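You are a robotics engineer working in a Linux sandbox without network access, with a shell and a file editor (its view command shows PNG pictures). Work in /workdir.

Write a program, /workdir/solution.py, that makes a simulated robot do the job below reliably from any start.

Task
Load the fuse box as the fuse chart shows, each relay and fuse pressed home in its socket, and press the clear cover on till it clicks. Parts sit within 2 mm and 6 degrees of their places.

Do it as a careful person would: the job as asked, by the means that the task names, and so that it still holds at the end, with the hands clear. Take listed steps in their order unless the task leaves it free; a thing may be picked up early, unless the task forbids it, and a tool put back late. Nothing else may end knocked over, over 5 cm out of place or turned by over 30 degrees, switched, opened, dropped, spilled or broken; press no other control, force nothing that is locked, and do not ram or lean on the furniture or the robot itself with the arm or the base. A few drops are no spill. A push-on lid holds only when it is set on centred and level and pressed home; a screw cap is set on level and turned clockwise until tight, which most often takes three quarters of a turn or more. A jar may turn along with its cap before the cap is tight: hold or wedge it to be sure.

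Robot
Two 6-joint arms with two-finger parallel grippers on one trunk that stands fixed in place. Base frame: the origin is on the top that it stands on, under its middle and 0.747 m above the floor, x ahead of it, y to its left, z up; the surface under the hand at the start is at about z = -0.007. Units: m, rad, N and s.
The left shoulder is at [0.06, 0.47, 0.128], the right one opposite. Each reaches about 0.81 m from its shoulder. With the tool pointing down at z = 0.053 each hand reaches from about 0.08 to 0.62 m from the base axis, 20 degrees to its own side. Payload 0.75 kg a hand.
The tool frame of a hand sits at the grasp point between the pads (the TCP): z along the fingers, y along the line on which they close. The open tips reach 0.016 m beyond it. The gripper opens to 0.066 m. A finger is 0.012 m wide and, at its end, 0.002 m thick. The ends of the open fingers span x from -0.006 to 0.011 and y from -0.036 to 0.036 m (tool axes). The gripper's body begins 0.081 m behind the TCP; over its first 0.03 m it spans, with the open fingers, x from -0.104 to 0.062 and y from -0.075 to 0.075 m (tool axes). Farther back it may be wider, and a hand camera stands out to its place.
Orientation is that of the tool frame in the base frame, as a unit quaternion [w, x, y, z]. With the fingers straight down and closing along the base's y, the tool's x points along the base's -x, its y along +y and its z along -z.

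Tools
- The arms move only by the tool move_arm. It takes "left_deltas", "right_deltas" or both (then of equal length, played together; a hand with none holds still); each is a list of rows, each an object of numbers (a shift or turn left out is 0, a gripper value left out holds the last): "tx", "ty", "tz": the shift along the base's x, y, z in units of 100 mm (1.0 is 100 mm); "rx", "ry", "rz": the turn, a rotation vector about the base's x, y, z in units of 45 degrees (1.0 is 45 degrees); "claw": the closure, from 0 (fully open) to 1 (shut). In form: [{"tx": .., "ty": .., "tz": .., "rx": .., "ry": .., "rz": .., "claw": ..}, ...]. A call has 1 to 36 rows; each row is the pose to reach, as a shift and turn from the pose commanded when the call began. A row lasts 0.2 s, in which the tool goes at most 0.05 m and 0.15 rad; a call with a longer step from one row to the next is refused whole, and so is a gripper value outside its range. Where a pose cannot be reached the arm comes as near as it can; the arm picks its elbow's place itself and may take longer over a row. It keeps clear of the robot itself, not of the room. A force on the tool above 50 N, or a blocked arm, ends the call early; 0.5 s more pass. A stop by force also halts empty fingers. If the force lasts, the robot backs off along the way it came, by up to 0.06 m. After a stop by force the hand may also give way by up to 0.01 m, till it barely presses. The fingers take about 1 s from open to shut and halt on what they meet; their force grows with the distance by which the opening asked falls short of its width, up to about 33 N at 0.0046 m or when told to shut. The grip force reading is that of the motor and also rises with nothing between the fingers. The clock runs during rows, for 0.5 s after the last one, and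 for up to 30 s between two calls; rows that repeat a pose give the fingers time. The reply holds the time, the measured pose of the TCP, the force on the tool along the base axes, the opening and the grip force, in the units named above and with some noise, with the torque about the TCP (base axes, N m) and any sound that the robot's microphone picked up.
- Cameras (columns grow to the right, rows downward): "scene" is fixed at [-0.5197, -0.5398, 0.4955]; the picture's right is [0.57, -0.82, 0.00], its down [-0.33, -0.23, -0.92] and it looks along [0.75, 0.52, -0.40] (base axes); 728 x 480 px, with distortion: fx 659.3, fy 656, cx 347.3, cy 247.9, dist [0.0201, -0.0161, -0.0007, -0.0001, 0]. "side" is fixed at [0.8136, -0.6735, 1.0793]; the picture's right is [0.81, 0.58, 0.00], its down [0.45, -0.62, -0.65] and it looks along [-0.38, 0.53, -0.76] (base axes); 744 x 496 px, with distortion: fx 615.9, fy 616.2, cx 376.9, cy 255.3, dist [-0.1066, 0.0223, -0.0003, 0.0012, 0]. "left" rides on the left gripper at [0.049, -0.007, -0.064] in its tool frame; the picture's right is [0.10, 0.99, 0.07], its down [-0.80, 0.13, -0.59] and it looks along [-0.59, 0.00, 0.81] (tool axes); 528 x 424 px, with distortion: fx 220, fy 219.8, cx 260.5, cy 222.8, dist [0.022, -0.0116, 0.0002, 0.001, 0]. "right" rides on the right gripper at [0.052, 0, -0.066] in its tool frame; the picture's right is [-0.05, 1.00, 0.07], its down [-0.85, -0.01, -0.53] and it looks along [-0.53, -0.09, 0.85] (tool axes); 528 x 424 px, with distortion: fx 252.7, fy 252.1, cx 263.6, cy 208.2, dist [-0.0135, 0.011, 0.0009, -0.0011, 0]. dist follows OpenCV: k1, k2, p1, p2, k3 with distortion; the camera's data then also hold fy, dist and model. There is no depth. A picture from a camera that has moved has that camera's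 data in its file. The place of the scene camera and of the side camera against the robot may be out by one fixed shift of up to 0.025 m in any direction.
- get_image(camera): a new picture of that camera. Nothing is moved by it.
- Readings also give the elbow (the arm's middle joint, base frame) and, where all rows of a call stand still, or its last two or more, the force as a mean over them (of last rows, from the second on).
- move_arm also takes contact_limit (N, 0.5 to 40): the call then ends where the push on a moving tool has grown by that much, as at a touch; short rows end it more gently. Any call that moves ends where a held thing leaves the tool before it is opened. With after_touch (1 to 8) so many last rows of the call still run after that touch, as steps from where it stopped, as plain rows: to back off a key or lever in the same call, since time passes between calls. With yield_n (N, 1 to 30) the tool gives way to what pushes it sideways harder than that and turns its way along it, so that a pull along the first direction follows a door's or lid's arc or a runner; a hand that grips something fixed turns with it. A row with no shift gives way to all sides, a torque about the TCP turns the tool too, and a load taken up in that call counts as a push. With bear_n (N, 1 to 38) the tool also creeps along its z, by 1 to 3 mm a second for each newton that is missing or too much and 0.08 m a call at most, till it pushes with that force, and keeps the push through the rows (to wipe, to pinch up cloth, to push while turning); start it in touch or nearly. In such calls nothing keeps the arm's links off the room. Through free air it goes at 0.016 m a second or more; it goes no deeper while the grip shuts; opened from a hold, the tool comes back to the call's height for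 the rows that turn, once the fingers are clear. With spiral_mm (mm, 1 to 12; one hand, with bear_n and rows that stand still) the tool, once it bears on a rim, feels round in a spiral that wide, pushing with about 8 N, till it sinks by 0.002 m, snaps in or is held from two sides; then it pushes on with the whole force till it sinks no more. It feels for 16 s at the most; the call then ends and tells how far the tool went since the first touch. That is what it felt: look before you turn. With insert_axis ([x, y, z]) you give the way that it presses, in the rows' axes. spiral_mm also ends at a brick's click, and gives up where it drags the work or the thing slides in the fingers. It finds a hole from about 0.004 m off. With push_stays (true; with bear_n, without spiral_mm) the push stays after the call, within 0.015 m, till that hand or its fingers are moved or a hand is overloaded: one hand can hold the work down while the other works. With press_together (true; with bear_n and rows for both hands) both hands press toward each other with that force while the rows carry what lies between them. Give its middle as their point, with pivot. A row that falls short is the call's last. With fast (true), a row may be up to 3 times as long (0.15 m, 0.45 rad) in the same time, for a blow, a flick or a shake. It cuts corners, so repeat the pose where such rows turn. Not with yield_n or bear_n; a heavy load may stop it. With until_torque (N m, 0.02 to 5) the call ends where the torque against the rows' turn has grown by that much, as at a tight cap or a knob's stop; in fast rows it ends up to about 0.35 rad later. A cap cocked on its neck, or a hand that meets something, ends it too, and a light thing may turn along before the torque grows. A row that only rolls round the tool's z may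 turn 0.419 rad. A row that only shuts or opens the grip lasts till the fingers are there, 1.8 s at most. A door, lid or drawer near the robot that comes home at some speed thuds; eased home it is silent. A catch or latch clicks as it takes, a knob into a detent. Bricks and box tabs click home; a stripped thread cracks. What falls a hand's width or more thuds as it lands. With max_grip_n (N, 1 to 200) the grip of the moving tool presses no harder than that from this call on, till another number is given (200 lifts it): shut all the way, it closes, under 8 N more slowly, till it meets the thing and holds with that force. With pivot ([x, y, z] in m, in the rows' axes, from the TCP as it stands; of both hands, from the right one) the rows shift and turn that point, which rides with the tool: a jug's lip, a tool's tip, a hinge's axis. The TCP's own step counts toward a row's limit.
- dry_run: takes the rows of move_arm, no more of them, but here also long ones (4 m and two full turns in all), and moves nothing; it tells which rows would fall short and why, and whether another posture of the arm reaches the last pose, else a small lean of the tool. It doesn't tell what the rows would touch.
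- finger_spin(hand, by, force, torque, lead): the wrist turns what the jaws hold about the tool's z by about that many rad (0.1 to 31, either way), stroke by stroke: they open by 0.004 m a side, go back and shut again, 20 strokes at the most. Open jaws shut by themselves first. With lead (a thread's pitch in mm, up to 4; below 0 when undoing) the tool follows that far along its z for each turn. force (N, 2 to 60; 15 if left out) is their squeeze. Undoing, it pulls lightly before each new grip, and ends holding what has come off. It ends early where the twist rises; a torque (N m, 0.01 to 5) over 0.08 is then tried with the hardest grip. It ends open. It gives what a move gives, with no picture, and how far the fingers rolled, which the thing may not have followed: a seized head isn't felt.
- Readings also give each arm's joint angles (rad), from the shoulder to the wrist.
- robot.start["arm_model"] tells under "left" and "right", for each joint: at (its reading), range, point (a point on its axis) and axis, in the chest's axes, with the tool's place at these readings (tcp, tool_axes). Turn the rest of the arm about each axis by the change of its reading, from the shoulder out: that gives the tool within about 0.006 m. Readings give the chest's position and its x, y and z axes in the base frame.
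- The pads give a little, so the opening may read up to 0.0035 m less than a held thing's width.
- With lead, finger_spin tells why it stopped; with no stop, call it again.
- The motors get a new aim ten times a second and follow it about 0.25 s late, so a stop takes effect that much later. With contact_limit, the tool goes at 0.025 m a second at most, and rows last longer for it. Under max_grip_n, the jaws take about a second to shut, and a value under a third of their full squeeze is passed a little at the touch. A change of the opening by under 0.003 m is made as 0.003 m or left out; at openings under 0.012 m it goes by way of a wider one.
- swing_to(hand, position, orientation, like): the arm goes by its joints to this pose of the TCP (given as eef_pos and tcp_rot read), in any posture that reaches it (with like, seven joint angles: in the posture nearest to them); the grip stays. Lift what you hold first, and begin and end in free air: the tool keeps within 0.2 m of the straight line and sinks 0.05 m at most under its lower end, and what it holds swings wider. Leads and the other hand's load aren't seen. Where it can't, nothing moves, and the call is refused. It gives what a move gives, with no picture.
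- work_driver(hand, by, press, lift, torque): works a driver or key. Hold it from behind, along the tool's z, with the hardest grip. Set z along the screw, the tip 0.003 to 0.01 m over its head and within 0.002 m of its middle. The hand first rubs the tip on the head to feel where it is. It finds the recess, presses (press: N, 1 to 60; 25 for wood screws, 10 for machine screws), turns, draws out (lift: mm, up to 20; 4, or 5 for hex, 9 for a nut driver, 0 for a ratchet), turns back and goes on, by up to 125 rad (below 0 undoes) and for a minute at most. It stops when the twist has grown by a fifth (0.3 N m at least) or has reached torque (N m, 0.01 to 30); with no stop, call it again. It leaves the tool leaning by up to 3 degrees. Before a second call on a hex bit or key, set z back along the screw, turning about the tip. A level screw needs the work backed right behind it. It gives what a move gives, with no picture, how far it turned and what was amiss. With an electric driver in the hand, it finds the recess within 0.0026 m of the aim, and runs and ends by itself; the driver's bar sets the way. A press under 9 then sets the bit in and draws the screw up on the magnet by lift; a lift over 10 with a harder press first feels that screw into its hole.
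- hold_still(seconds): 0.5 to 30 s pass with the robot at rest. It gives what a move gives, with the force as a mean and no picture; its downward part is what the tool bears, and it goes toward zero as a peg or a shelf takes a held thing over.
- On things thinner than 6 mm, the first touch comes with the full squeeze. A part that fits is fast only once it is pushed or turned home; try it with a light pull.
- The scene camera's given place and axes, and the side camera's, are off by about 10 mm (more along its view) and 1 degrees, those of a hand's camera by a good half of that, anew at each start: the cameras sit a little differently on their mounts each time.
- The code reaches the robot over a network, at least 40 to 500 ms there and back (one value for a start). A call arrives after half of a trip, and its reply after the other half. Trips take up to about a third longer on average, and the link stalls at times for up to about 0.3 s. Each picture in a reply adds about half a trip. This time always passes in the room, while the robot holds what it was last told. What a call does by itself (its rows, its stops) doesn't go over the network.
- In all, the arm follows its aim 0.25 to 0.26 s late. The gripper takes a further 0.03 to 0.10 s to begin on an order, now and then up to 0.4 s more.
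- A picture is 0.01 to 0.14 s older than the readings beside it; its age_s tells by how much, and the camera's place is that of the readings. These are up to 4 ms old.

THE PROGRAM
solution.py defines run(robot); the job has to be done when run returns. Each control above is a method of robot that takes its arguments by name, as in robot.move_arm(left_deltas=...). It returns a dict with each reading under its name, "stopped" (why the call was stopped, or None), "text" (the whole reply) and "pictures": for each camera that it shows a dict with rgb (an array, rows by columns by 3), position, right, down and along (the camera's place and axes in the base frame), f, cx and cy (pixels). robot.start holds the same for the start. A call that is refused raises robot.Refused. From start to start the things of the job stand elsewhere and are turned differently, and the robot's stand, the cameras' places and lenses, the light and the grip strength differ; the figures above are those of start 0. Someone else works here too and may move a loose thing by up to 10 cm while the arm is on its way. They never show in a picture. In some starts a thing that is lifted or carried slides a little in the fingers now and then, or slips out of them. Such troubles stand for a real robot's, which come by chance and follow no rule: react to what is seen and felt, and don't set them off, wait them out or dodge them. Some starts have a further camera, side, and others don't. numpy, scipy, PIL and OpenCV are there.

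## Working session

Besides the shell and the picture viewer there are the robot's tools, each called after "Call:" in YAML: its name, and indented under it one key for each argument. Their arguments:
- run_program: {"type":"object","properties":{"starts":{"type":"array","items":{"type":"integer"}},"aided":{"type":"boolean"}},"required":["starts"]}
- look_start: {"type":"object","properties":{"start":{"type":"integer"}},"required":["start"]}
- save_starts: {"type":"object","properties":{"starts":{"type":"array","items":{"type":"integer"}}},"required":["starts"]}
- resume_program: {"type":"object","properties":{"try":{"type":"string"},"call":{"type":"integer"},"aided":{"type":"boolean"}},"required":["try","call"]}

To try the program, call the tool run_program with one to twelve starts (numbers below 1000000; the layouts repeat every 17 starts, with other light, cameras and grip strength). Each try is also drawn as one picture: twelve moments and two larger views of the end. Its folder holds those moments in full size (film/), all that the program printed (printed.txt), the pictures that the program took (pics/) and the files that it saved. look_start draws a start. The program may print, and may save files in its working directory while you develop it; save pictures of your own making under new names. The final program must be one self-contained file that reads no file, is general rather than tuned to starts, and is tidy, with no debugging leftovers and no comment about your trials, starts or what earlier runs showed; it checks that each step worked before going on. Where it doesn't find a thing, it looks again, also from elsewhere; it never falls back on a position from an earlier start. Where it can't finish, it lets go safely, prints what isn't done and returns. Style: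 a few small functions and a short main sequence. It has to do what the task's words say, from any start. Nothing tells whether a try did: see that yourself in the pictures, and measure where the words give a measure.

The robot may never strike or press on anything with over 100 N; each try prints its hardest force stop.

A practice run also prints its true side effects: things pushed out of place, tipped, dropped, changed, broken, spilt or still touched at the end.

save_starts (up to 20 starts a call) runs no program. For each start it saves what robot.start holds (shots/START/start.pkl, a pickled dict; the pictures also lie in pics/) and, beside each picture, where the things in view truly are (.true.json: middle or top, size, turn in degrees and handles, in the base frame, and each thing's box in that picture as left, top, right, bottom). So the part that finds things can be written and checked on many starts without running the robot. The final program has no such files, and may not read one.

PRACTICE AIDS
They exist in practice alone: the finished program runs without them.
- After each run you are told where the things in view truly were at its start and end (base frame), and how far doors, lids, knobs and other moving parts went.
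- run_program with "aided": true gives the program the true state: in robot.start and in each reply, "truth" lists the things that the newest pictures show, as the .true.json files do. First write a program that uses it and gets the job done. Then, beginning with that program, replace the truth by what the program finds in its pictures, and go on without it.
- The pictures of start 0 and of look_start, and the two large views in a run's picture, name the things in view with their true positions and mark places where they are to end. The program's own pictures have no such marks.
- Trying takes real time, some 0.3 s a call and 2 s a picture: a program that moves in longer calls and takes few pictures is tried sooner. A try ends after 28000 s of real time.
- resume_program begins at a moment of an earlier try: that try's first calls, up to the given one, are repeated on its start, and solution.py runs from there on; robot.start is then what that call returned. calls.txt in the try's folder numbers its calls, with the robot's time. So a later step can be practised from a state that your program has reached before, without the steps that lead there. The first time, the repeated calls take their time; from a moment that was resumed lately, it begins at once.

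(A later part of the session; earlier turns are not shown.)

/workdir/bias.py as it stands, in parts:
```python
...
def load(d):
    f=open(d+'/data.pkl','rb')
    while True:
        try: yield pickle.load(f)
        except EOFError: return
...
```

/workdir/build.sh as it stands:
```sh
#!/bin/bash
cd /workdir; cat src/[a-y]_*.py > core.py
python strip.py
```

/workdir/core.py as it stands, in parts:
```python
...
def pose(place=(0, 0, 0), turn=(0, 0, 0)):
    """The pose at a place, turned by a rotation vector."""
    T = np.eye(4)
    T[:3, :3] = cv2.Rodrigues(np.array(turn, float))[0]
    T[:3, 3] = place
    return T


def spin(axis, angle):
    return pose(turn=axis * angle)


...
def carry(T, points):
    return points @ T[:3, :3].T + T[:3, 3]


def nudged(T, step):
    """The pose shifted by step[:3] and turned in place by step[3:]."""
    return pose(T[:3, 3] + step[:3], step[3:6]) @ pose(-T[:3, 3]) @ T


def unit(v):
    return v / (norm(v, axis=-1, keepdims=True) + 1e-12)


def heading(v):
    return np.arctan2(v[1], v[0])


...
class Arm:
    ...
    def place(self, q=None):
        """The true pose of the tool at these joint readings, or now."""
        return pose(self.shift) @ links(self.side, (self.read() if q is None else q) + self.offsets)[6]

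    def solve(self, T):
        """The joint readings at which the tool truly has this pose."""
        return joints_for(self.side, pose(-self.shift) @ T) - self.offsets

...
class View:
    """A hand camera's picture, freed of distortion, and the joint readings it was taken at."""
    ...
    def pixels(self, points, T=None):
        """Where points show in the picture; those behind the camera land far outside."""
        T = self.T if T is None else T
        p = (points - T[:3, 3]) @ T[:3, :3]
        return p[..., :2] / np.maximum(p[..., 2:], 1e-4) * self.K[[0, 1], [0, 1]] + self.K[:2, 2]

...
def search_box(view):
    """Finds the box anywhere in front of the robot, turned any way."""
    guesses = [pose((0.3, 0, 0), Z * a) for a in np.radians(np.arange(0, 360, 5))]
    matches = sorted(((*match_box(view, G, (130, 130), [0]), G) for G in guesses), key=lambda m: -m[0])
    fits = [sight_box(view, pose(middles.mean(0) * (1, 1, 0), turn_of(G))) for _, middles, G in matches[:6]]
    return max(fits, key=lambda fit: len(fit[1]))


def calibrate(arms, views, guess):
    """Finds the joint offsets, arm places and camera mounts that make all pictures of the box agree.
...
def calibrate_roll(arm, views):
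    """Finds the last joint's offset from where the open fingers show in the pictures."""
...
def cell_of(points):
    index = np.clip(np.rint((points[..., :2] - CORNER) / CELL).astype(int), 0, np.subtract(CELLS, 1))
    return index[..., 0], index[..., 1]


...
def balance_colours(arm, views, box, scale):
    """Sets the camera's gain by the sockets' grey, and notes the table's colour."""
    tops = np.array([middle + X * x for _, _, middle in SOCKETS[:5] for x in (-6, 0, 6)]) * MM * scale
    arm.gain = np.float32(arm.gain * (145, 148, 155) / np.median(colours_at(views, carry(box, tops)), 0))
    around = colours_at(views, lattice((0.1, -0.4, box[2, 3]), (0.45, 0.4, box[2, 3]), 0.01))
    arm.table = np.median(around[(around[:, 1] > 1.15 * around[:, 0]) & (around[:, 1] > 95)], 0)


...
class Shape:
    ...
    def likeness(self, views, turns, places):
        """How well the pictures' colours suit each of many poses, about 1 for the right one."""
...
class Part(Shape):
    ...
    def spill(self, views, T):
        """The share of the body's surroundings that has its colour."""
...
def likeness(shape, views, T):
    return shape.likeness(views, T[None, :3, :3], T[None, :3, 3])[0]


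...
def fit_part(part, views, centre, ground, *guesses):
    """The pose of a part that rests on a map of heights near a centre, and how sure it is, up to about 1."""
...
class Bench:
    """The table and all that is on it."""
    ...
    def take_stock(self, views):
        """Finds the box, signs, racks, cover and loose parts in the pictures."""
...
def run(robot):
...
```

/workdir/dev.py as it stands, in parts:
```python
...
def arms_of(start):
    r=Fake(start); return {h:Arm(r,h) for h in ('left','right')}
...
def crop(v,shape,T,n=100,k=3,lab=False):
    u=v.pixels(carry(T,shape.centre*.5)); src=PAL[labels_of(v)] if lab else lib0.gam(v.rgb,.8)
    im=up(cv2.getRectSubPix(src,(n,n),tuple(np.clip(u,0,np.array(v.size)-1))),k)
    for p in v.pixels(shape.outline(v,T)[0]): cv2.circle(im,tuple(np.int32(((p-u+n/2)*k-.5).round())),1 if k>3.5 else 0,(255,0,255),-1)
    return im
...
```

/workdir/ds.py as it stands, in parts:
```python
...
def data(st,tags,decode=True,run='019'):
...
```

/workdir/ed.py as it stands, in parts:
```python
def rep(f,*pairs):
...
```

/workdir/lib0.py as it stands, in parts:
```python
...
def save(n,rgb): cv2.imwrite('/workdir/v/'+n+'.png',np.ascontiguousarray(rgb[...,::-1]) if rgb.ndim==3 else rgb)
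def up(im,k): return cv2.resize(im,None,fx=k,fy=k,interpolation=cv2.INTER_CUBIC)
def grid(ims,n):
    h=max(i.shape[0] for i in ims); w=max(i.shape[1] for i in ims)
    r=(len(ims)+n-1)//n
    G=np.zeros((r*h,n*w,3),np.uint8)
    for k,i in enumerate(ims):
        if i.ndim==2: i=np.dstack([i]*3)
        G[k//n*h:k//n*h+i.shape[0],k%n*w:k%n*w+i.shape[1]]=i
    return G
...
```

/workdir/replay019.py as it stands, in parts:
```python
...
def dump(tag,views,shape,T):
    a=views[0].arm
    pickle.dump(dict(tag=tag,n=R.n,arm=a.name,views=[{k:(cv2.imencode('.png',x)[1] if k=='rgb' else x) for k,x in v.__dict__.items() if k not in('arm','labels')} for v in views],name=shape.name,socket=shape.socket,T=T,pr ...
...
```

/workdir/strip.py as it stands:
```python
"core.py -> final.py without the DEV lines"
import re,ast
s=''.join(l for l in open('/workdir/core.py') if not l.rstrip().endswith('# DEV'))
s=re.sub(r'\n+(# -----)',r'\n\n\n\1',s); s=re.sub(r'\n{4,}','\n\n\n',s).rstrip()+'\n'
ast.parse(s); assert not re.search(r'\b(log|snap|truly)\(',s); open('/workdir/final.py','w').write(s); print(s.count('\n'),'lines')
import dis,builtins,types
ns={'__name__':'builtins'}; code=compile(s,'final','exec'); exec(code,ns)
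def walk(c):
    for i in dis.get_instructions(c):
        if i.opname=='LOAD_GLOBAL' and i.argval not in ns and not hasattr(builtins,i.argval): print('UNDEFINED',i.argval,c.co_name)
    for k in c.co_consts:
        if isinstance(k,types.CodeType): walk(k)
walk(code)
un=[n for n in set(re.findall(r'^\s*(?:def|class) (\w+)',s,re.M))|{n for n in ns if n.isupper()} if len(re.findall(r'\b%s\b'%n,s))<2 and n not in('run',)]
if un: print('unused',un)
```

View /workdir/v/p.png

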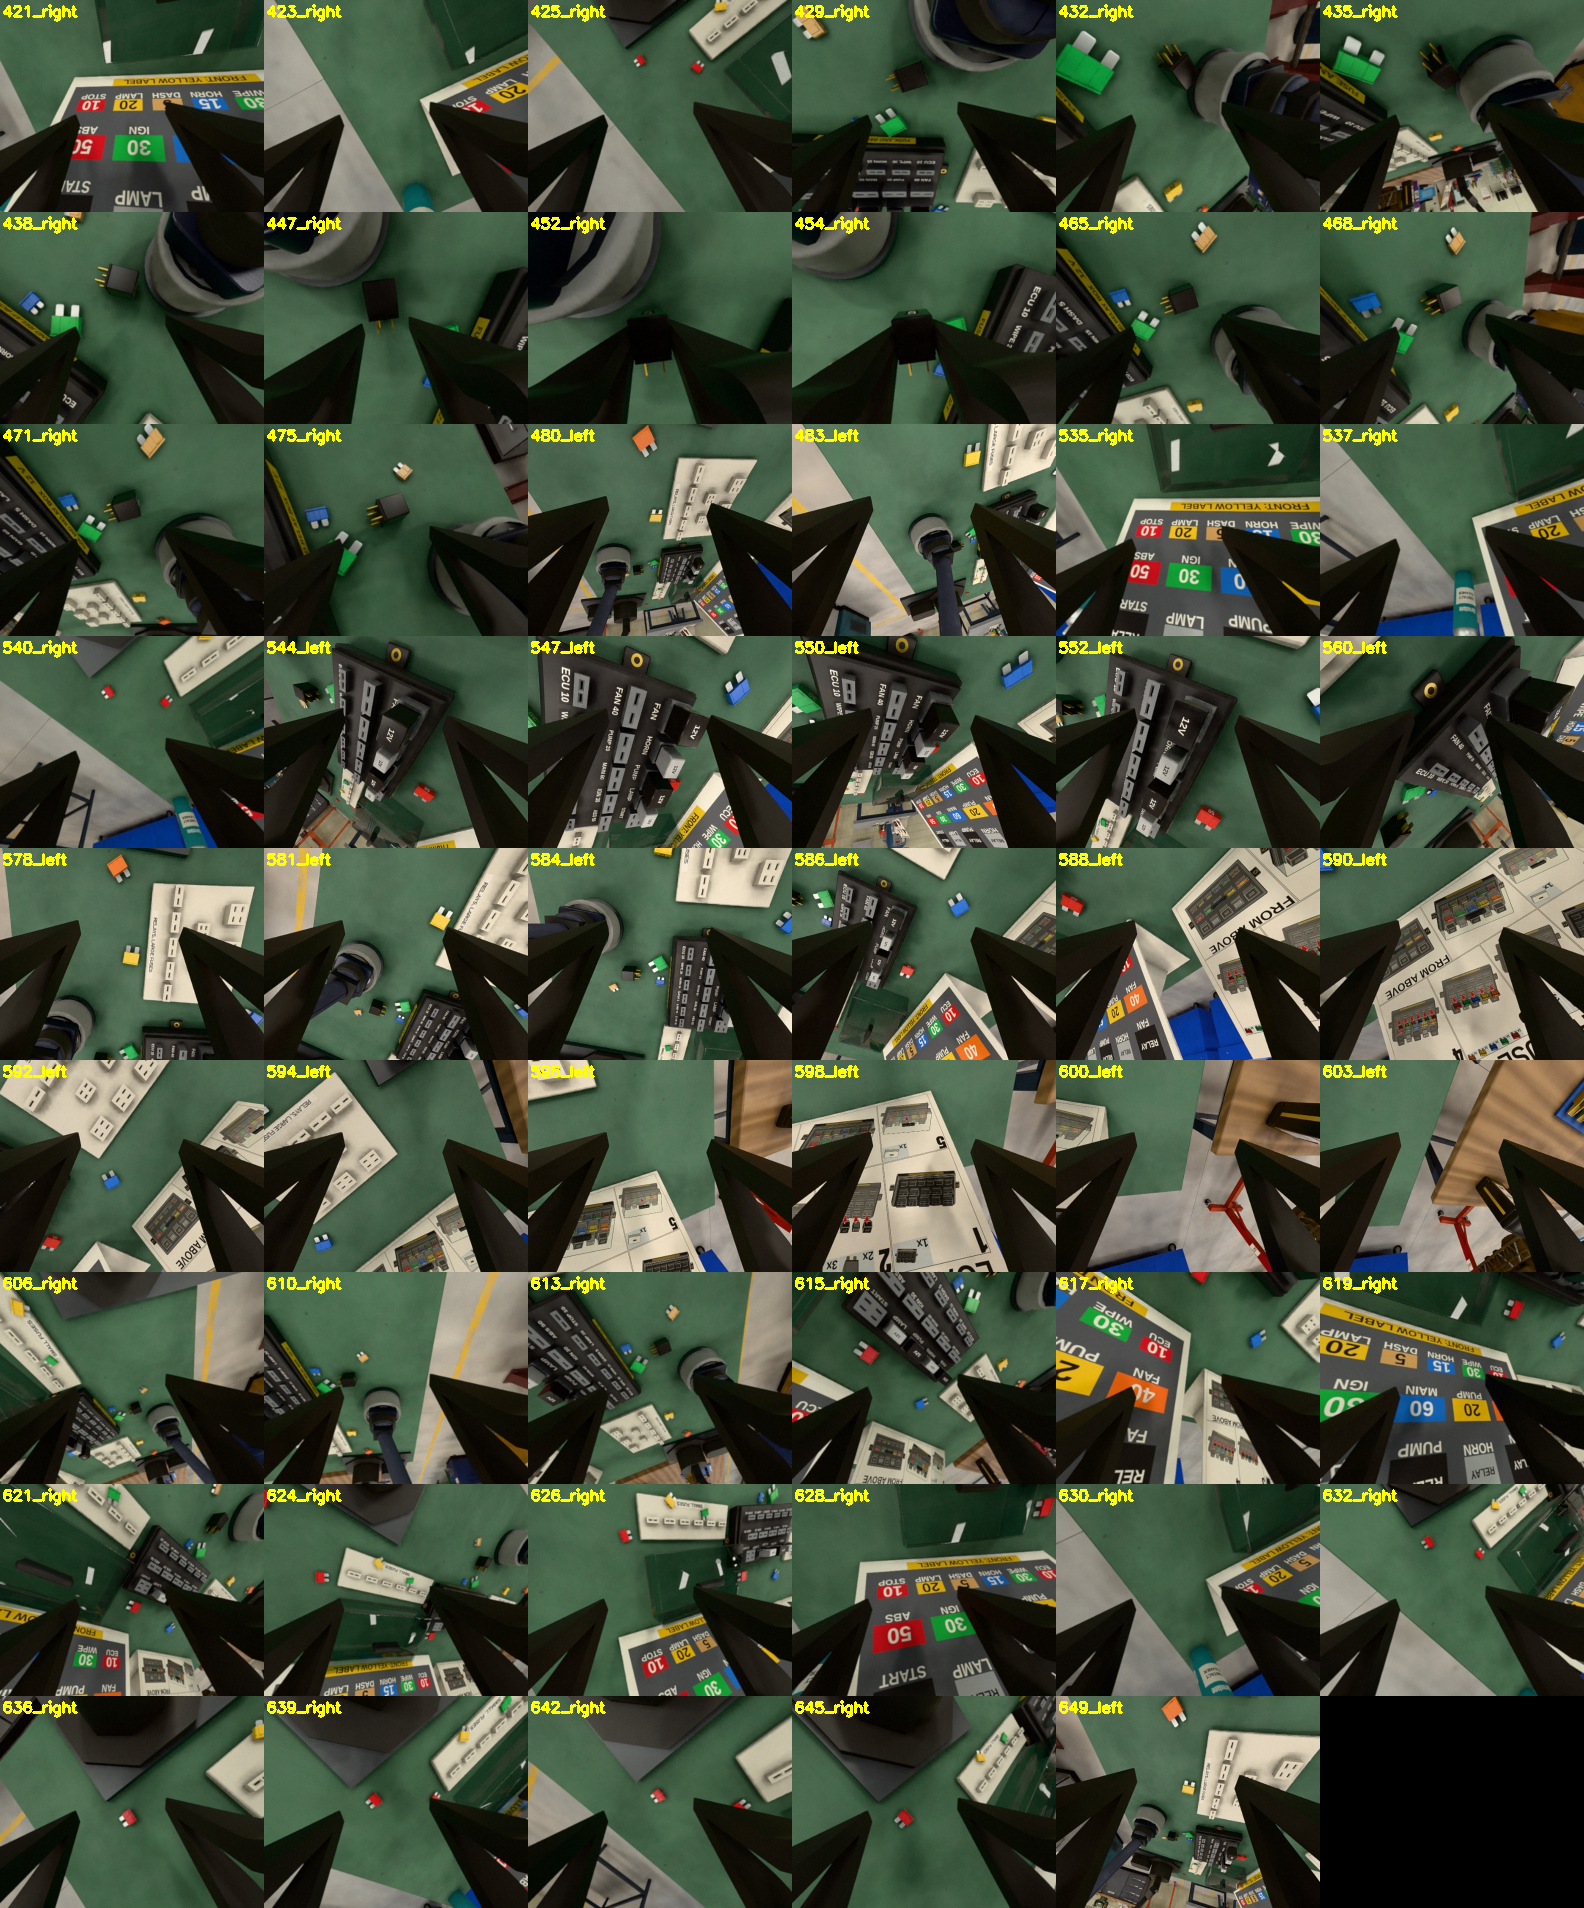

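```bash
cd /workdir && ls *.py | tr '\n' ' '; echo; cat dev.py; cat rec.py; cat lib0.py | head -40; cat runs/054_start201/pics/465_right.json | head -c 900; df -h /workdir /tmp | tail -2
```

```text
a.py att.py b.py bias.py boxba.py c.py cal0.py cal1.py cd.py cd2.py core.py dev.py dims.py ds.py e1.py ed.py ex.py final.py fing0.py jl.py kin.py lag.py lag2.py lib0.py mk.py pic.py pp.py prep.py pu.py pv.py rd.py rec.py replay.py replay019.py rim.py rim2.py rim3.py sm.py solution.py strip.py sv.py sv2.py t.py tc.py tp.py tr.py vis0.py 
"offline helpers"
import sys; sys.path.insert(0,'/workdir')
from core import *
import core, lib0, pickle, time
from lib0 import save, up, grid, truth
np.set_printoptions(precision=4,suppress=True,linewidth=170)
class Fake:
    def __init__(s,start): s.start=start
def arms_of(start):
    r=Fake(start); return {h:Arm(r,h) for h in ('left','right')}
from rec import records
def replay(run):
    "arms, views, truth of a recorded run"
    V=[]; tr={}
    for name,kw,r in records(run):
        if name=='start': A=arms_of(r); st=r
        if not isinstance(r,dict): continue
        if name=='get_image':
            if kw['camera'] in A: V.append(View(A[kw['camera']],r['pictures'][kw['camera']]))
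        elif 'left_eef_pos' in r:
            for a in A.values(): a.reply=r
    return A,V
NAMES=[k+' '+c for k,c,_ in SOCKETS]
def true_parts(st,B):
    tr=truth(st%17); b=[t for t in tr if t['name']=='fuse box'][0]
    G=B@inv(pose(b['centre'][:2]+[b['foot_top_z'][0]],Z*np.radians(b['yaw'])))
    return [(t['name'].split()[0],carry(G,np.array(t['centre'])),t['yaw'],t['tilt']) for t in tr if t is not b]
PAL=np.array([(0,0,0),(255,0,255),(70,120,90),(20,70,50),(40,40,40),(170,180,210),(255,245,220),(255,0,0),(255,130,0),(255,255,0),(0,255,0),(0,80,255)],np.uint8)
def crop(v,shape,T,n=100,k=3,lab=False):
    u=v.pixels(carry(T,shape.centre*.5)); src=PAL[labels_of(v)] if lab else lib0.gam(v.rgb,.8)
    im=up(cv2.getRectSubPix(src,(n,n),tuple(np.clip(u,0,np.array(v.size)-1))),k)
    for p in v.pixels(shape.outline(v,T)[0]): cv2.circle(im,tuple(np.int32(((p-u+n/2)*k-.5).round())),1 if k>3.5 else 0,(255,0,255),-1)
    return im
def mosaic(V,P,cos=.6):
    I=[]
    for v in V:
        c=sample(v.rgb,v.pixels(P))*v.arm.gain; c[(labels_at(v,P)==0)|(unit(v.T[:3,3]-P)[...,2]<cos)]=np.nan; I.append(c)
    I=np.sort(np.array(I),0); n=np.isfinite(I).sum(0)
    return np.clip(np.nan_to_num(np.take_along_axis(I,(n//2)[None],0)[0]),0,255).astype(np.uint8)
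def plane(T,hx,hy,z,res):
    x,y=np.meshgrid(np.arange(-hx,hx,res),np.arange(hy,-hy,-res)); return carry(T,np.dstack([x,y,0*x+z]))
def ticks(im,step):
    im=im.copy(); h,w=im.shape[:2]
    for x in np.arange(w/2%step,w,step):
        for y in np.arange(h/2%step,h,step): im[int(y),int(x)]=(255,0,0)
    cv2.circle(im,(w//2,h//2),3,(255,0,0)); return im
def told_of(run,upto=10**9):
    "commanded joint angles at the end of a recorded run"
    for n,(name,kw,r) in enumerate(records(run)):
        if n>upto: break
        if name=='start': A=arms_of(r); T={h:links(a.side,a.told)[6] for h,a in A.items()}
        if name=='move_arm':
            for h in A:
                if h+'_deltas' in kw:
                    d=kw[h+'_deltas'][-1]; T[h]=nudged(T[h],np.r_[[d[k]/10 for k in('tx','ty','tz')],[d[k]*np.pi/4 for k in ('rx','ry','rz')]])
    return {h:joints_for(A[h].side,T[h]) for h in A}
def views_of(run,b):
    "views of a recorded run with the calibrated arms of a bench"
    A={a.name:a for a in b.arms}; V=[]
    for n,(name,kw,r) in enumerate(records(run)):
        if not isinstance(r,dict): continue
        if name=='get_image' and kw['camera'] in A: V.append(View(A[kw['camera']],r['pictures'][kw['camera']])); V[-1].n=n
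        elif 'left_eef_pos' in r:
            for a in A.values(): a.reply=r
    return V
def overlay(v,pts,u,n=(160,120),k=5,g=.7):
    n=np.array(n); im=up(cv2.getRectSubPix(lib0.gam(v.rgb,g),tuple(n.tolist()),tuple(np.clip(u,0,np.array(v.size)-1).tolist())),k)
    for P,c in zip(pts,((255,0,255),(255,255,0),(0,255,255))):
        for p in v.pixels(P): cv2.circle(im,tuple(np.int32(np.clip((p-u+n/2)*k-.5,-1e4,1e4).round()).tolist()),1,c,-1)
    return im
import pickle, time, numpy as np, cv2
class Rec:
    "records every call and reply"
    def __init__(s,robot): s._r=robot; s.start=robot.start; s.Refused=robot.Refused; s.f=open('rec.pkl','wb'); s.n=0; s._w('start',{},robot.start); s.last=robot.start; s.time=robot.start.get('time'); s.truth=robot.start.get('truth'); s.G=None
    def _w(s,name,kw,r):
        if isinstance(r,dict): r={**r,'pictures':{c:{**p,'rgb':cv2.imencode('.png',p['rgb'])[1]} for c,p in r.get('pictures',{}).items()}}
        pickle.dump((name,kw,r),s.f); s.f.flush()
    def __getattr__(s,name):
        def f(**kw):
            s.n+=1
            try: r=getattr(s._r,name)(**kw)
            except s.Refused as e: s._w(name,kw,str(e)); raise
            s._w(name,kw,r); s.last=r; s.time=r.get('time',s.time); s.truth=r.get('truth',s.truth); return r
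        return f
def records(run):
    import glob
    f=open((glob.glob(f'/workdir/runs/{run}/rec.pkl') or sorted(glob.glob(f'/workdir/runs/{run}*/rec.pkl')))[0],'rb')
    while True:
        try: name,kw,r=pickle.load(f)
        except Exception: return
        if isinstance(r,dict):
            for p in r['pictures'].values(): p['rgb']=cv2.imdecode(p['rgb'],1)
        yield name,kw,r
import pickle, json, glob, numpy as np, cv2
def load(s): return pickle.load(open(f'/workdir/shots/{s}/start.pkl','rb'))
def truth(s):
    out={}
    for f in glob.glob(f'/workdir/shots/{s}/pics/*.true.json'):
        for t in json.load(open(f))['things']:
            out[(t['name'],tuple(t.get('centre',t.get('top',[]))))]=t
    return list(out.values())
def save(n,rgb): cv2.imwrite('/workdir/v/'+n+'.png',np.ascontiguousarray(rgb[...,::-1]) if rgb.ndim==3 else rgb)
def up(im,k): return cv2.resize(im,None,fx=k,fy=k,interpolation=cv2.INTER_CUBIC)
def grid(ims,n):
    h=max(i.shape[0] for i in ims); w=max(i.shape[1] for i in ims)
    r=(len(ims)+n-1)//n
    G=np.zeros((r*h,n*w,3),np.uint8)
    for k,i in enumerate(ims):
        if i.ndim==2: i=np.dstack([i]*3)
        G[k//n*h:k//n*h+i.shape[0],k%n*w:k%n*w+i.shape[1]]=i
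    return G
def log(n): return pickle.load(open(glob.glob(f'/workdir/runs/{n}/log.pkl')[0],'rb'))
def gam(i,g=.6): return (255*(i/255.)**g).astype(np.uint8)
{"position": [0.0866, -0.1368, 0.1527], "right": [-0.9877, 0.1471, 0.0518], "down": [0.1537, 0.8619, 0.4833], "along": [0.0264, 0.4854, -0.8739], "f": 244.3, "cx": 263.4, "cy": 224.7, "fy": 244.0, "dist": [0.0056, 0.0132, 0.0005, 0.001, 0], "model": "radial", "age_s": 0.056}/dev/vda        252G   19G   63G  24% /
/dev/vda        252G   19G   63G  24% /
```

Call:
save_starts:
  starts: [201]

```text
shots/201: start.pkl, pics/000_scene.true.json, pics/000_right.true.json, pics/000_left.true.json, pics/000_side.true.json
```

```bash
cd /workdir && cat > fr.py <<'EOF'
"bench and views from the raw pictures of an unaided run"
from dev import *
import glob,json
def pics(run,A,a=0,b=10**9):
    V=[]
    for f in sorted(glob.glob('/workdir/runs/%s/pics/*.png'%run),key=lambda f:int(f.split('/')[-1].split('_')[0])):
        n,h=f.split('/')[-1][:-4].split('_'); n=int(n)
        if h in A and max(a,1)<=n<=b:
            p=json.load(open(f[:-3]+'json')); p['rgb']=np.ascontiguousarray(cv2.imread(f)[...,::-1])
            v=View(A[h],p); v.n=n; V.append(v)
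    return V
def first_bench(run):
    st=int(run.split('start')[1]); A=arms_of(lib0.load(st)); arms=list(A.values())
    for a,o in zip(arms,arms[::-1]): a.other=o
    V=pics(run,A,0,130); k=[i for i,v in enumerate(V) if v.arm.name=='right'][0]; V=V[:2*k]
    T,pts=search_box(V[k-10]); box=pose(T[:3,3]*(1,1,0),Z*heading(T[:,0]))
    V=[v for i,v in enumerate(V) if i<k or v.arm.name=='right'][:2*k-1]
    b=Bench(arms,*calibrate(arms,V,box))
    for a in arms:
        W=[v for v in V if v.arm is a]; calibrate_roll(a,W); balance_colours(a,W,b.box.T,b.scale)
    b.take_stock(V); return b
if __name__=='__main__':
    b=first_bench(sys.argv[1])
    for a in b.arms: a.robot=None
    pickle.dump(b,open('/workdir/runs/%s/first.pkl'%sys.argv[1],'wb')); print(b.box.T[:3,3],b.scale)
EOF
export OMP_NUM_THREADS=1; time python fr.py 054_start201
```

```text
calibration rms 0.14 20
roll [-0.3 -0.  -0.2] -2.8
roll [ 0.   0.7 -0.8] 0.2
[ 0.2522 -0.071  -0.0108] 1.0682258888519542
real	0m45.969s
user	0m45.289s
sys	0m0.418s
```

```bash
cd /workdir && cat > a.py <<'EOF'
from fr import *
run='054_start201'; b=pickle.load(open(f'runs/{run}/first.pkl','rb')); A={a.name:a for a in b.arms}
for p in b.parts[:4]: p.seated=p.home=True; p.T=b.box.T@p.socket
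p=b.parts[4]; ims=[]
for (a,c),centre in (((429,438),(0.075,-0.035,0.004)),((465,475),(0.09,-0.066,0.004)),((544,552),None)):
    V=pics(run,A,a,c)
    M=[np.eye(3)-np.outer(d,d) for d in [v.T[:3,:3]@unit(inv(v.K)@np.r_[v.pixels(carry(v.arm.place(v.q),v.arm.mount[:3,3]+0.14*(spin(Y,-0.19)[:3,2]))),1]) for v in V]]
    centre=np.linalg.solve(sum(M),sum(m@v.T[:3,3] for m,v in zip(M,V)))
    for k in (2,3,4):
        T,sure=fit_part(p,V[:k],centre,b.ground)
        print(a,k,centre,round(sure,2),carry(T,p.centre),T[2,:3],round(likeness(p,V[:k],T),2))
    ims+=[crop(v,p,T,110,2) for v in V]+[crop(v,p,T,110,2,True) for v in V]
save('p',grid(ims,8))
EOF
export OMP_NUM_THREADS=1; python a.py
```

```text
429 2 [ 0.072  -0.0388  0.0046] 0.4 [ 0.0695 -0.0395  0.0077] [-0.2897  0.9566 -0.0304] 0.61
429 3 [ 0.072  -0.0388  0.0046] 0.4 [ 0.0708 -0.0367  0.0036] [-0.1395  0.979   0.1484] 0.64
429 4 [ 0.072  -0.0388  0.0046] 0.39 [ 0.0686 -0.0385  0.0067] [-0.331   0.9435  0.0146] 0.61
465 2 [ 0.0872 -0.1041  0.0108] 0.3 [ 0.0885 -0.0883  0.0098] [-0.172  -0.0476 -0.9839] 0.36
465 3 [ 0.0872 -0.1041  0.0108] 0.53 [ 0.0854 -0.0859  0.0038] [ 0.0254 -0.0248  0.9994] 0.43
465 4 [ 0.0872 -0.1041  0.0108] 0.35 [ 0.0849 -0.0869  0.0087] [-0.3882  0.9213 -0.0207] 0.5
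544 2 [0.2516 0.0439 0.0224] 0.4 [0.2455 0.0312 0.0148] [0.0347 0.839  0.543 ] 0.68
544 3 [0.2516 0.0439 0.0224] 0.41 [0.2467 0.0331 0.0123] [0.1363 0.8831 0.4489] 0.69
544 4 [0.2516 0.0439 0.0224] 0.41 [0.2541 0.0331 0.0116] [0.202  0.9632 0.1772] 0.67
```

View /workdir/v/p.png

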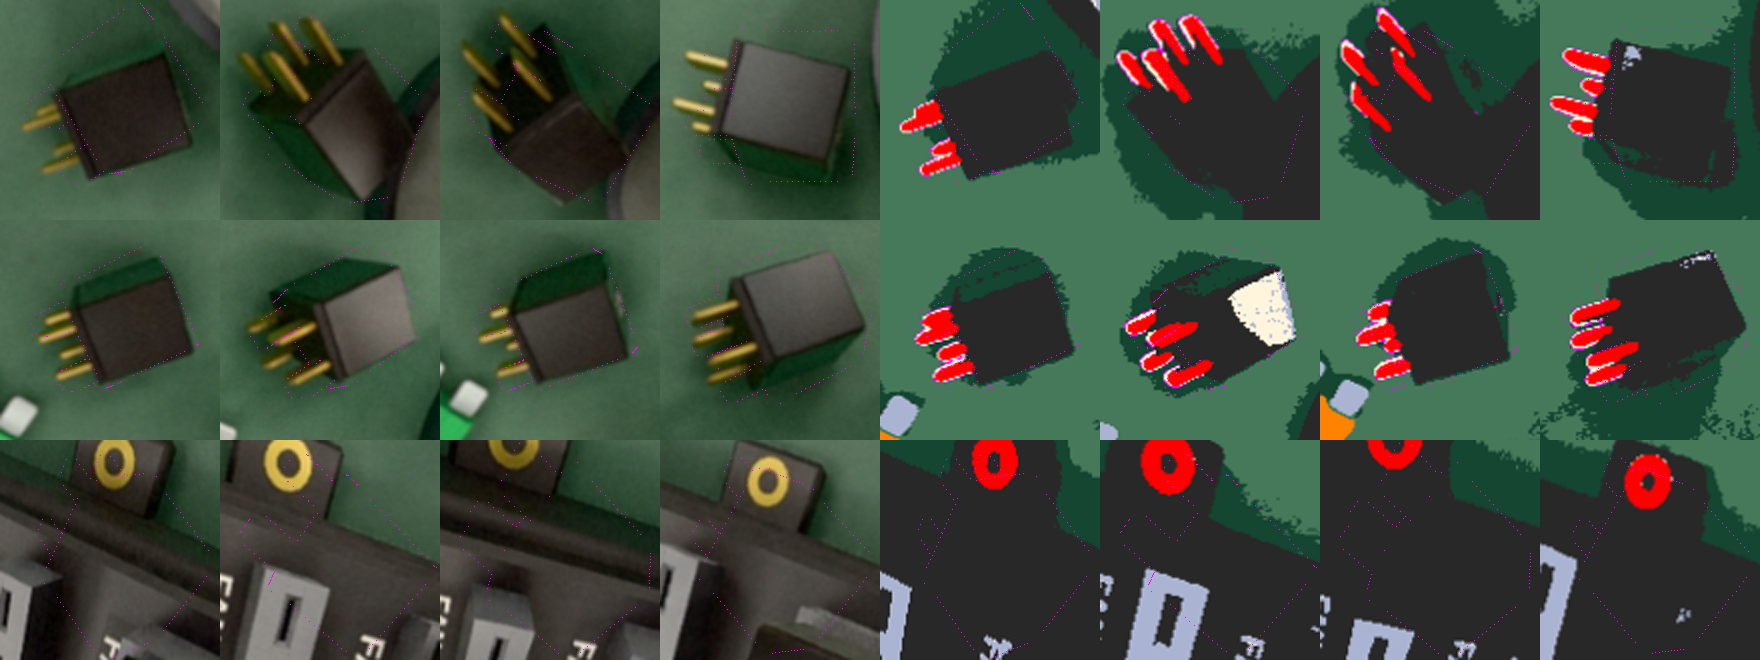

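```bash
cd /workdir && head -c 1500 prep.py; echo ------; head -c 2000 tp.py; echo -----; cat ed.py; ls /tmp/*.pkl 2>/dev/null | head -40 | tr '\n' ' '; ls runs/*/data.pkl | tr '\n' ' '
```

```text
from dev import *
for st in (1,2,5,6,7,8,9,11,12,15):
    A,V=replay('008_start%d'%st)
    B,pts=search_box(V[9]); V=[v for v in V if np.isfinite(v.q).all()]
    B=pose(B[:3,3]*(1,1,0),Z*heading(B[:,0]))
    B,s=calibrate(list(A.values()),V,B); print(st,B[:3,3],round(s*248,1),truth(st)[0]['size'][0],truth(st)[0]['centre'],truth(st)[0]['foot_top_z'])
    for a in A.values(): calibrate_roll(a,[v for v in V if v.arm is a]); balance_colours(a,[v for v in V if v.arm is a],B,s)
    pickle.dump((A,V,B,s),open('/tmp/s%d.pkl'%st,'wb'))
------
"planner test on saved benches"
from dev import *
import glob
class Kin:
    class Refused(Exception): pass
    def dry_run(s,**k): return {'text':''}
def setq(a,q,w=None):
    T=links(a.side,q)[6]; a.reply=dict(a.reply); a.told=q
    a.reply[a.name+'_eef_pos']=T[:3,3]; a.reply[a.name+'_tcp_rot']=np.roll(Rotation.from_matrix(T[:3,:3]).as_quat(),1)
    if w is not None: a.reply[a.name+'_gripper_width']=w
def parked(b):
    for a in b.arms: a.robot=Kin(); a.load=None; setq(a,a.solve(pose((0.27,0.47*a.side,0.2))@DOWN),OPEN)
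def fresh(st):
    f=glob.glob('/tmp/b%d.pkl'%st) or sorted(glob.glob('runs/*_start%d/s[0-9][0-9].pkl'%st)); o=pickle.load(open(f[-1],'rb'))
    b=Bench(o.arms,o.box.T,o.scale); b.fixed,b.ground,b.bare=o.fixed,o.ground,o.bare; b.cover.T=b.cover.rest=o.cover.T
    for p,q in zip(b.parts,o.parts): p.T=q.T
    return b
def carry_test(b,arm,p,g,turn=None):
    T=p.T@g.T; sp=b.space(p); arm.held=inv(g.T); arm.load=p; p.T=None; setq(arm,arm.solve(T),g.width); setq(arm,arm.solve(sp.above(arm,T,front_points(arm))))
    if turn is None: turn=seat_for(b,sp,arm,p,arm.held,0)
    if turn is None: return None
    S=raised(b.box.T@p.socket@turn,p.blade)@g.T; front=np.vstack([front_points(arm),finger_points(0)]); A=sp.above(arm,S,front_points(arm))
    ok=sp.route(arm,A,front) is not None
    return ('!' if (inv(b.box.T)@S)[1,2]>0 else '^')+'%.0f'%np.degrees(np.arccos(-S[2,2]))+('' if ok else ' NOWAY(%.0f %.0f)'%(sp.clearance(arm,arm.read(),front)*1e3,sp.clearance(arm,arm.solve(A),front)*1e3))
core.log=lambda *a: None
if __name__=='__main__':
  for st in map(int,sys.argv[1:]):
    b=fresh(st); t0=time.time(); res=[]
    for p in b.parts:
        s=''
        if p.T is None: s='none'
        else:
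          try:
            for k in range(4):
                parked(b); arm,g,op=choose_grip(b,p); T=p.T@g.T; sn=snugness(b.space(p),T,g.width)[0]
                s+=arm.name[0]+('' if g.T[2,0]>0 else 'A')+('%d'%g.axis if g.axis else '')+('(%.0f,%.0f)'%(g.cost,sn) if g.c-----
def rep(f,*pairs):
    import glob
    f=glob.glob('/workdir/src/%s_*.py'%f)[0]; s=open(f).read()
    for a,b in zip(pairs[::2],pairs[1::2]):
        if isinstance(a,tuple):
            i=s.index(a[0]); j=s.index(a[1],i+1) if a[1] else len(s); s=s[:i]+b+s[j:]
        else:
            assert s.count(a)==1,(s.count(a),a); s=s.replace(a,b)
    open(f,'w').write(s)
/tmp/030_start18.pkl /tmp/030_start19.pkl /tmp/030_start20.pkl /tmp/030_start24.pkl /tmp/030_start25.pkl /tmp/030_start40.pkl /tmp/031_start31.pkl /tmp/R.pkl /tmp/V.pkl /tmp/b1.pkl /tmp/b11.pkl /tmp/b12.pkl /tmp/b15.pkl /tmp/b2.pkl /tmp/b5.pkl /tmp/b6.pkl /tmp/b7.pkl /tmp/b8.pkl /tmp/b9.pkl /tmp/c7.pkl /tmp/c8.pkl /tmp/jl_019_start0.pkl /tmp/jl_019_start10.pkl /tmp/jl_019_start12.pkl /tmp/jl_019_start14.pkl /tmp/jl_019_start16.pkl /tmp/jl_019_start7.pkl /tmp/jl_020_start1.pkl /tmp/jl_021_start9.pkl /tmp/pairs.pkl /tmp/s1.pkl /tmp/s11.pkl /tmp/s12.pkl /tmp/s15.pkl /tmp/s2.pkl /tmp/s5.pkl /tmp/s6.pkl /tmp/s7.pkl /tmp/s8.pkl /tmp/s9.pkl runs/022_start7/data.pkl runs/022_start9/data.pkl runs/023_start12/data.pkl runs/023_start9/data.pkl runs/025_start9/data.pkl runs/026_start9/data.pkl runs/028_start9/data.pkl runs/029_start21/data.pkl runs/029_start22/data.pkl runs/029_start23/data.pkl runs/029_start30/data.pkl runs/030_start18/data.pkl runs/030_start19/data.pkl runs/030_start20/data.pkl runs/030_start24/data.pkl runs/030_start25/data.pkl runs/030_start40/data.pkl runs/031_start26/data.pkl runs/031_start27/data.pkl runs/031_start28/data.pkl runs/031_start31/data.pkl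 runs/031_start32/data.pkl runs/031_start33/data.pkl runs/032_start35/data.pkl runs/034_start35/data.pkl runs/036_start35/data.pkl runs/037_start35/data.pkl runs/038_start35/data.pkl runs/039_start35/data.pkl runs/040_start35/data.pkl runs/042_start35/data.pkl runs/043_start37/data.pkl runs/043_start46/data.pkl runs/043_start48/data.pkl runs/043_start52/data.pkl runs/045_start108/data.pkl runs/046_start108/data.pkl runs/047_start108/data.pkl runs/050_start108/data.pkl runs/051_start108/data.pkl runs/052_start125/data.pkl runs/052_start142/data.pkl runs/052_start159/data.pkl runs/052_start176/data.pkl runs/053_start101/data.pkl runs/053_start109/data.pkl runs/053_start111/data.pkl runs/053_start176/data.pkl 
```

```bash
cd /workdir && cp core.py /tmp/core_old.py && cat > b.py <<'EOF'
from ed import rep
rep('e',
'''    """Climbs from many poses around a centre toward the ones that suit the colours best."""''',
'''    """Climbs from many poses around a centre toward the ones that suit the colours best, with one for each way to rest."""''',
'''    centres, n = np.tile(centre, (len(turns), 1)), 10
''','''    centres, ways, n = np.tile(centre, (len(turns), 1)), np.repeat(range(len(rests)), [n for _, n in rests]), 10
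''',
'''(spin(Y, np.pi / 2), 6)''','''(spin(Y, np.pi / 2), 8)''',
'''        score = shape.likeness(views, turns, centres - turns @ shape.centre) - 0.06 * np.arccos(abs(turns[:, 2, 1]) * 0.9999)
        best = score.reshape(-1, n).argmax(1) + np.arange(0, len(turns), n)
        best = best[np.argsort(-score[best])][:max(4, int(len(best) * 0.8))]
        turns, centres = turns[best], centres[best]
''','''        tilt = (np.arccos(abs(turns[:, 2]) * 0.9999) + (0.7, 0, 0.7)).min(1)
        score = shape.likeness(views, turns, centres - turns @ shape.centre) - 0.06 * tilt
        best = score.reshape(-1, n).argmax(1) + np.arange(0, len(turns), n)
        best = best[np.argsort(-score[best])]
        best = best[np.union1d(range(max(4, int(len(best) * 0.8))), np.unique(ways[best // n], return_index=True)[1])]
        turns, centres, ways = turns[best], centres[best], ways[best // n]
''',
'''        if abs(T[2, 1]) > np.cos(0.19):
            flat = nudged(T @ pose(part.centre), np.r_[0, 0, 0, np.cross(T[:3, 1], Z) / T[2, 1]]) @ pose(-part.centre)
''','''        up = T[:3, abs(T[2, :3]).argmax()]
        if abs(up[2]) > np.cos(0.19):
            flat = nudged(T @ pose(part.centre), np.r_[0, 0, 0, np.cross(up, Z) / up[2]]) @ pose(-part.centre)
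''',
'''        fits.append((T, (share + likeness(part, views, T)) / 2 - 30 * afloat - part.spill(views, T) * ("fuse" in part.name)))
''','''        sunk = np.mean(points[:, 2] < np.where(part.edges[0][:, 2] < 0, ground.min(), ground[cell_of(points)]) - 0.004)
        fits.append((T, (share + likeness(part, views, T)) / 2 - 30 * afloat - sunk - part.spill(views, T) * ("fuse" in part.name)))
''')
EOF
python b.py && ./build.sh && cat > reg.py <<'EOF'
"reg.py module runs...: refit the examine snaps"
import sys,glob,pickle,importlib,time; sys.path[:0]=['/workdir','/tmp']
from dev import *
def snaps(run,tags):
    f=sorted(glob.glob(f'/workdir/runs/{run}/s[0-9]*.pkl'),key=lambda f:int(f.split('/s')[-1][:-4]))[0]; b=pickle.load(open(f,'rb')); A={a.name:a for a in b.arms}
    f=open(f'/workdir/runs/{run}/data.pkl','rb')
    while True:
        try: d=pickle.load(f)
        except EOFError: return
        if d['tag'] in tags and d['name']!='cover':
            V=[]
            for x in d['views']:
                v=View.__new__(View); v.__dict__.update(x); v.rgb=cv2.imdecode(x['rgb'],1); v.arm=A[x['hand']]; v.labels=None; V.append(v)
            yield b,d,V,[p for p in b.parts if p.name==d['name']][0]
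if __name__=='__main__':
    M=importlib.import_module(sys.argv[1]); out=[]
    for run in sorted(r.split('/')[-2] for g in sys.argv[2:] for r in glob.glob(f'/workdir/runs/{g}*/data.pkl')):
        for b,d,V,p in snaps(run,['examine']):
            c=carry(d['prior'],p.centre); T,s=M.fit_part(p,V,c,b.ground)
            m=carry(T,Z*(p.size[2]-p.blade)/2); t=min(d['truth'],key=lambda t:norm(carry(d['G'],np.array(t['centre']))-m))
            out.append((run,d['n'],p.name,s,T,d['T'],norm(carry(d['G'],np.array(t['centre']))-m),t['tilt']))
    pickle.dump(out,open('/tmp/reg_%s.pkl'%sys.argv[1],'wb'))
EOF
export OMP_NUM_THREADS=1; python a.py; (time python reg.py core_old 043 053 031) 2>&1 | tail -4 & (time python reg.py core 043 053 031) 2>&1 | tail -4; wait
```

```text
1807 lines
429 2 [ 0.072  -0.0388  0.0046] 0.48 [ 0.073  -0.0391  0.0033] [-0.3511  0.9363  0.0021] 0.63
429 3 [ 0.072  -0.0388  0.0046] 0.53 [ 0.0728 -0.039   0.0056] [-1.  0.  0.] 0.63
429 4 [ 0.072  -0.0388  0.0046] 0.44 [ 0.0729 -0.0386  0.0023] [-0.1955  0.9788 -0.0606] 0.62
465 2 [ 0.0872 -0.1041  0.0108] 0.26 [ 0.0874 -0.09    0.0092] [-0.974   0.1009  0.2026] 0.35
465 3 [ 0.0872 -0.1041  0.0108] 0.51 [ 0.0849 -0.0865  0.004 ] [-1. -0. -0.] 0.52
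465 4 [ 0.0872 -0.1041  0.0108] 0.41 [ 0.0849 -0.0867  0.0034] [ 0. -0. -1.] 0.47
544 2 [0.2516 0.0439 0.0224] 0.16 [0.2471 0.0352 0.0196] [-0.1341  0.0814 -0.9876] 0.54
544 3 [0.2516 0.0439 0.0224] 0.2 [0.2554 0.036  0.0213] [-0.0002 -0.002  -1.    ] 0.59
544 4 [0.2516 0.0439 0.0224] 0.11 [0.2486 0.0335 0.0114] [ 0.0166  0.237  -0.9714] 0.64

real	1m35.053s
user	1m24.120s
sys	0m1.114s

real	3m55.241s
user	3m31.018s
sys	0m1.036s
```

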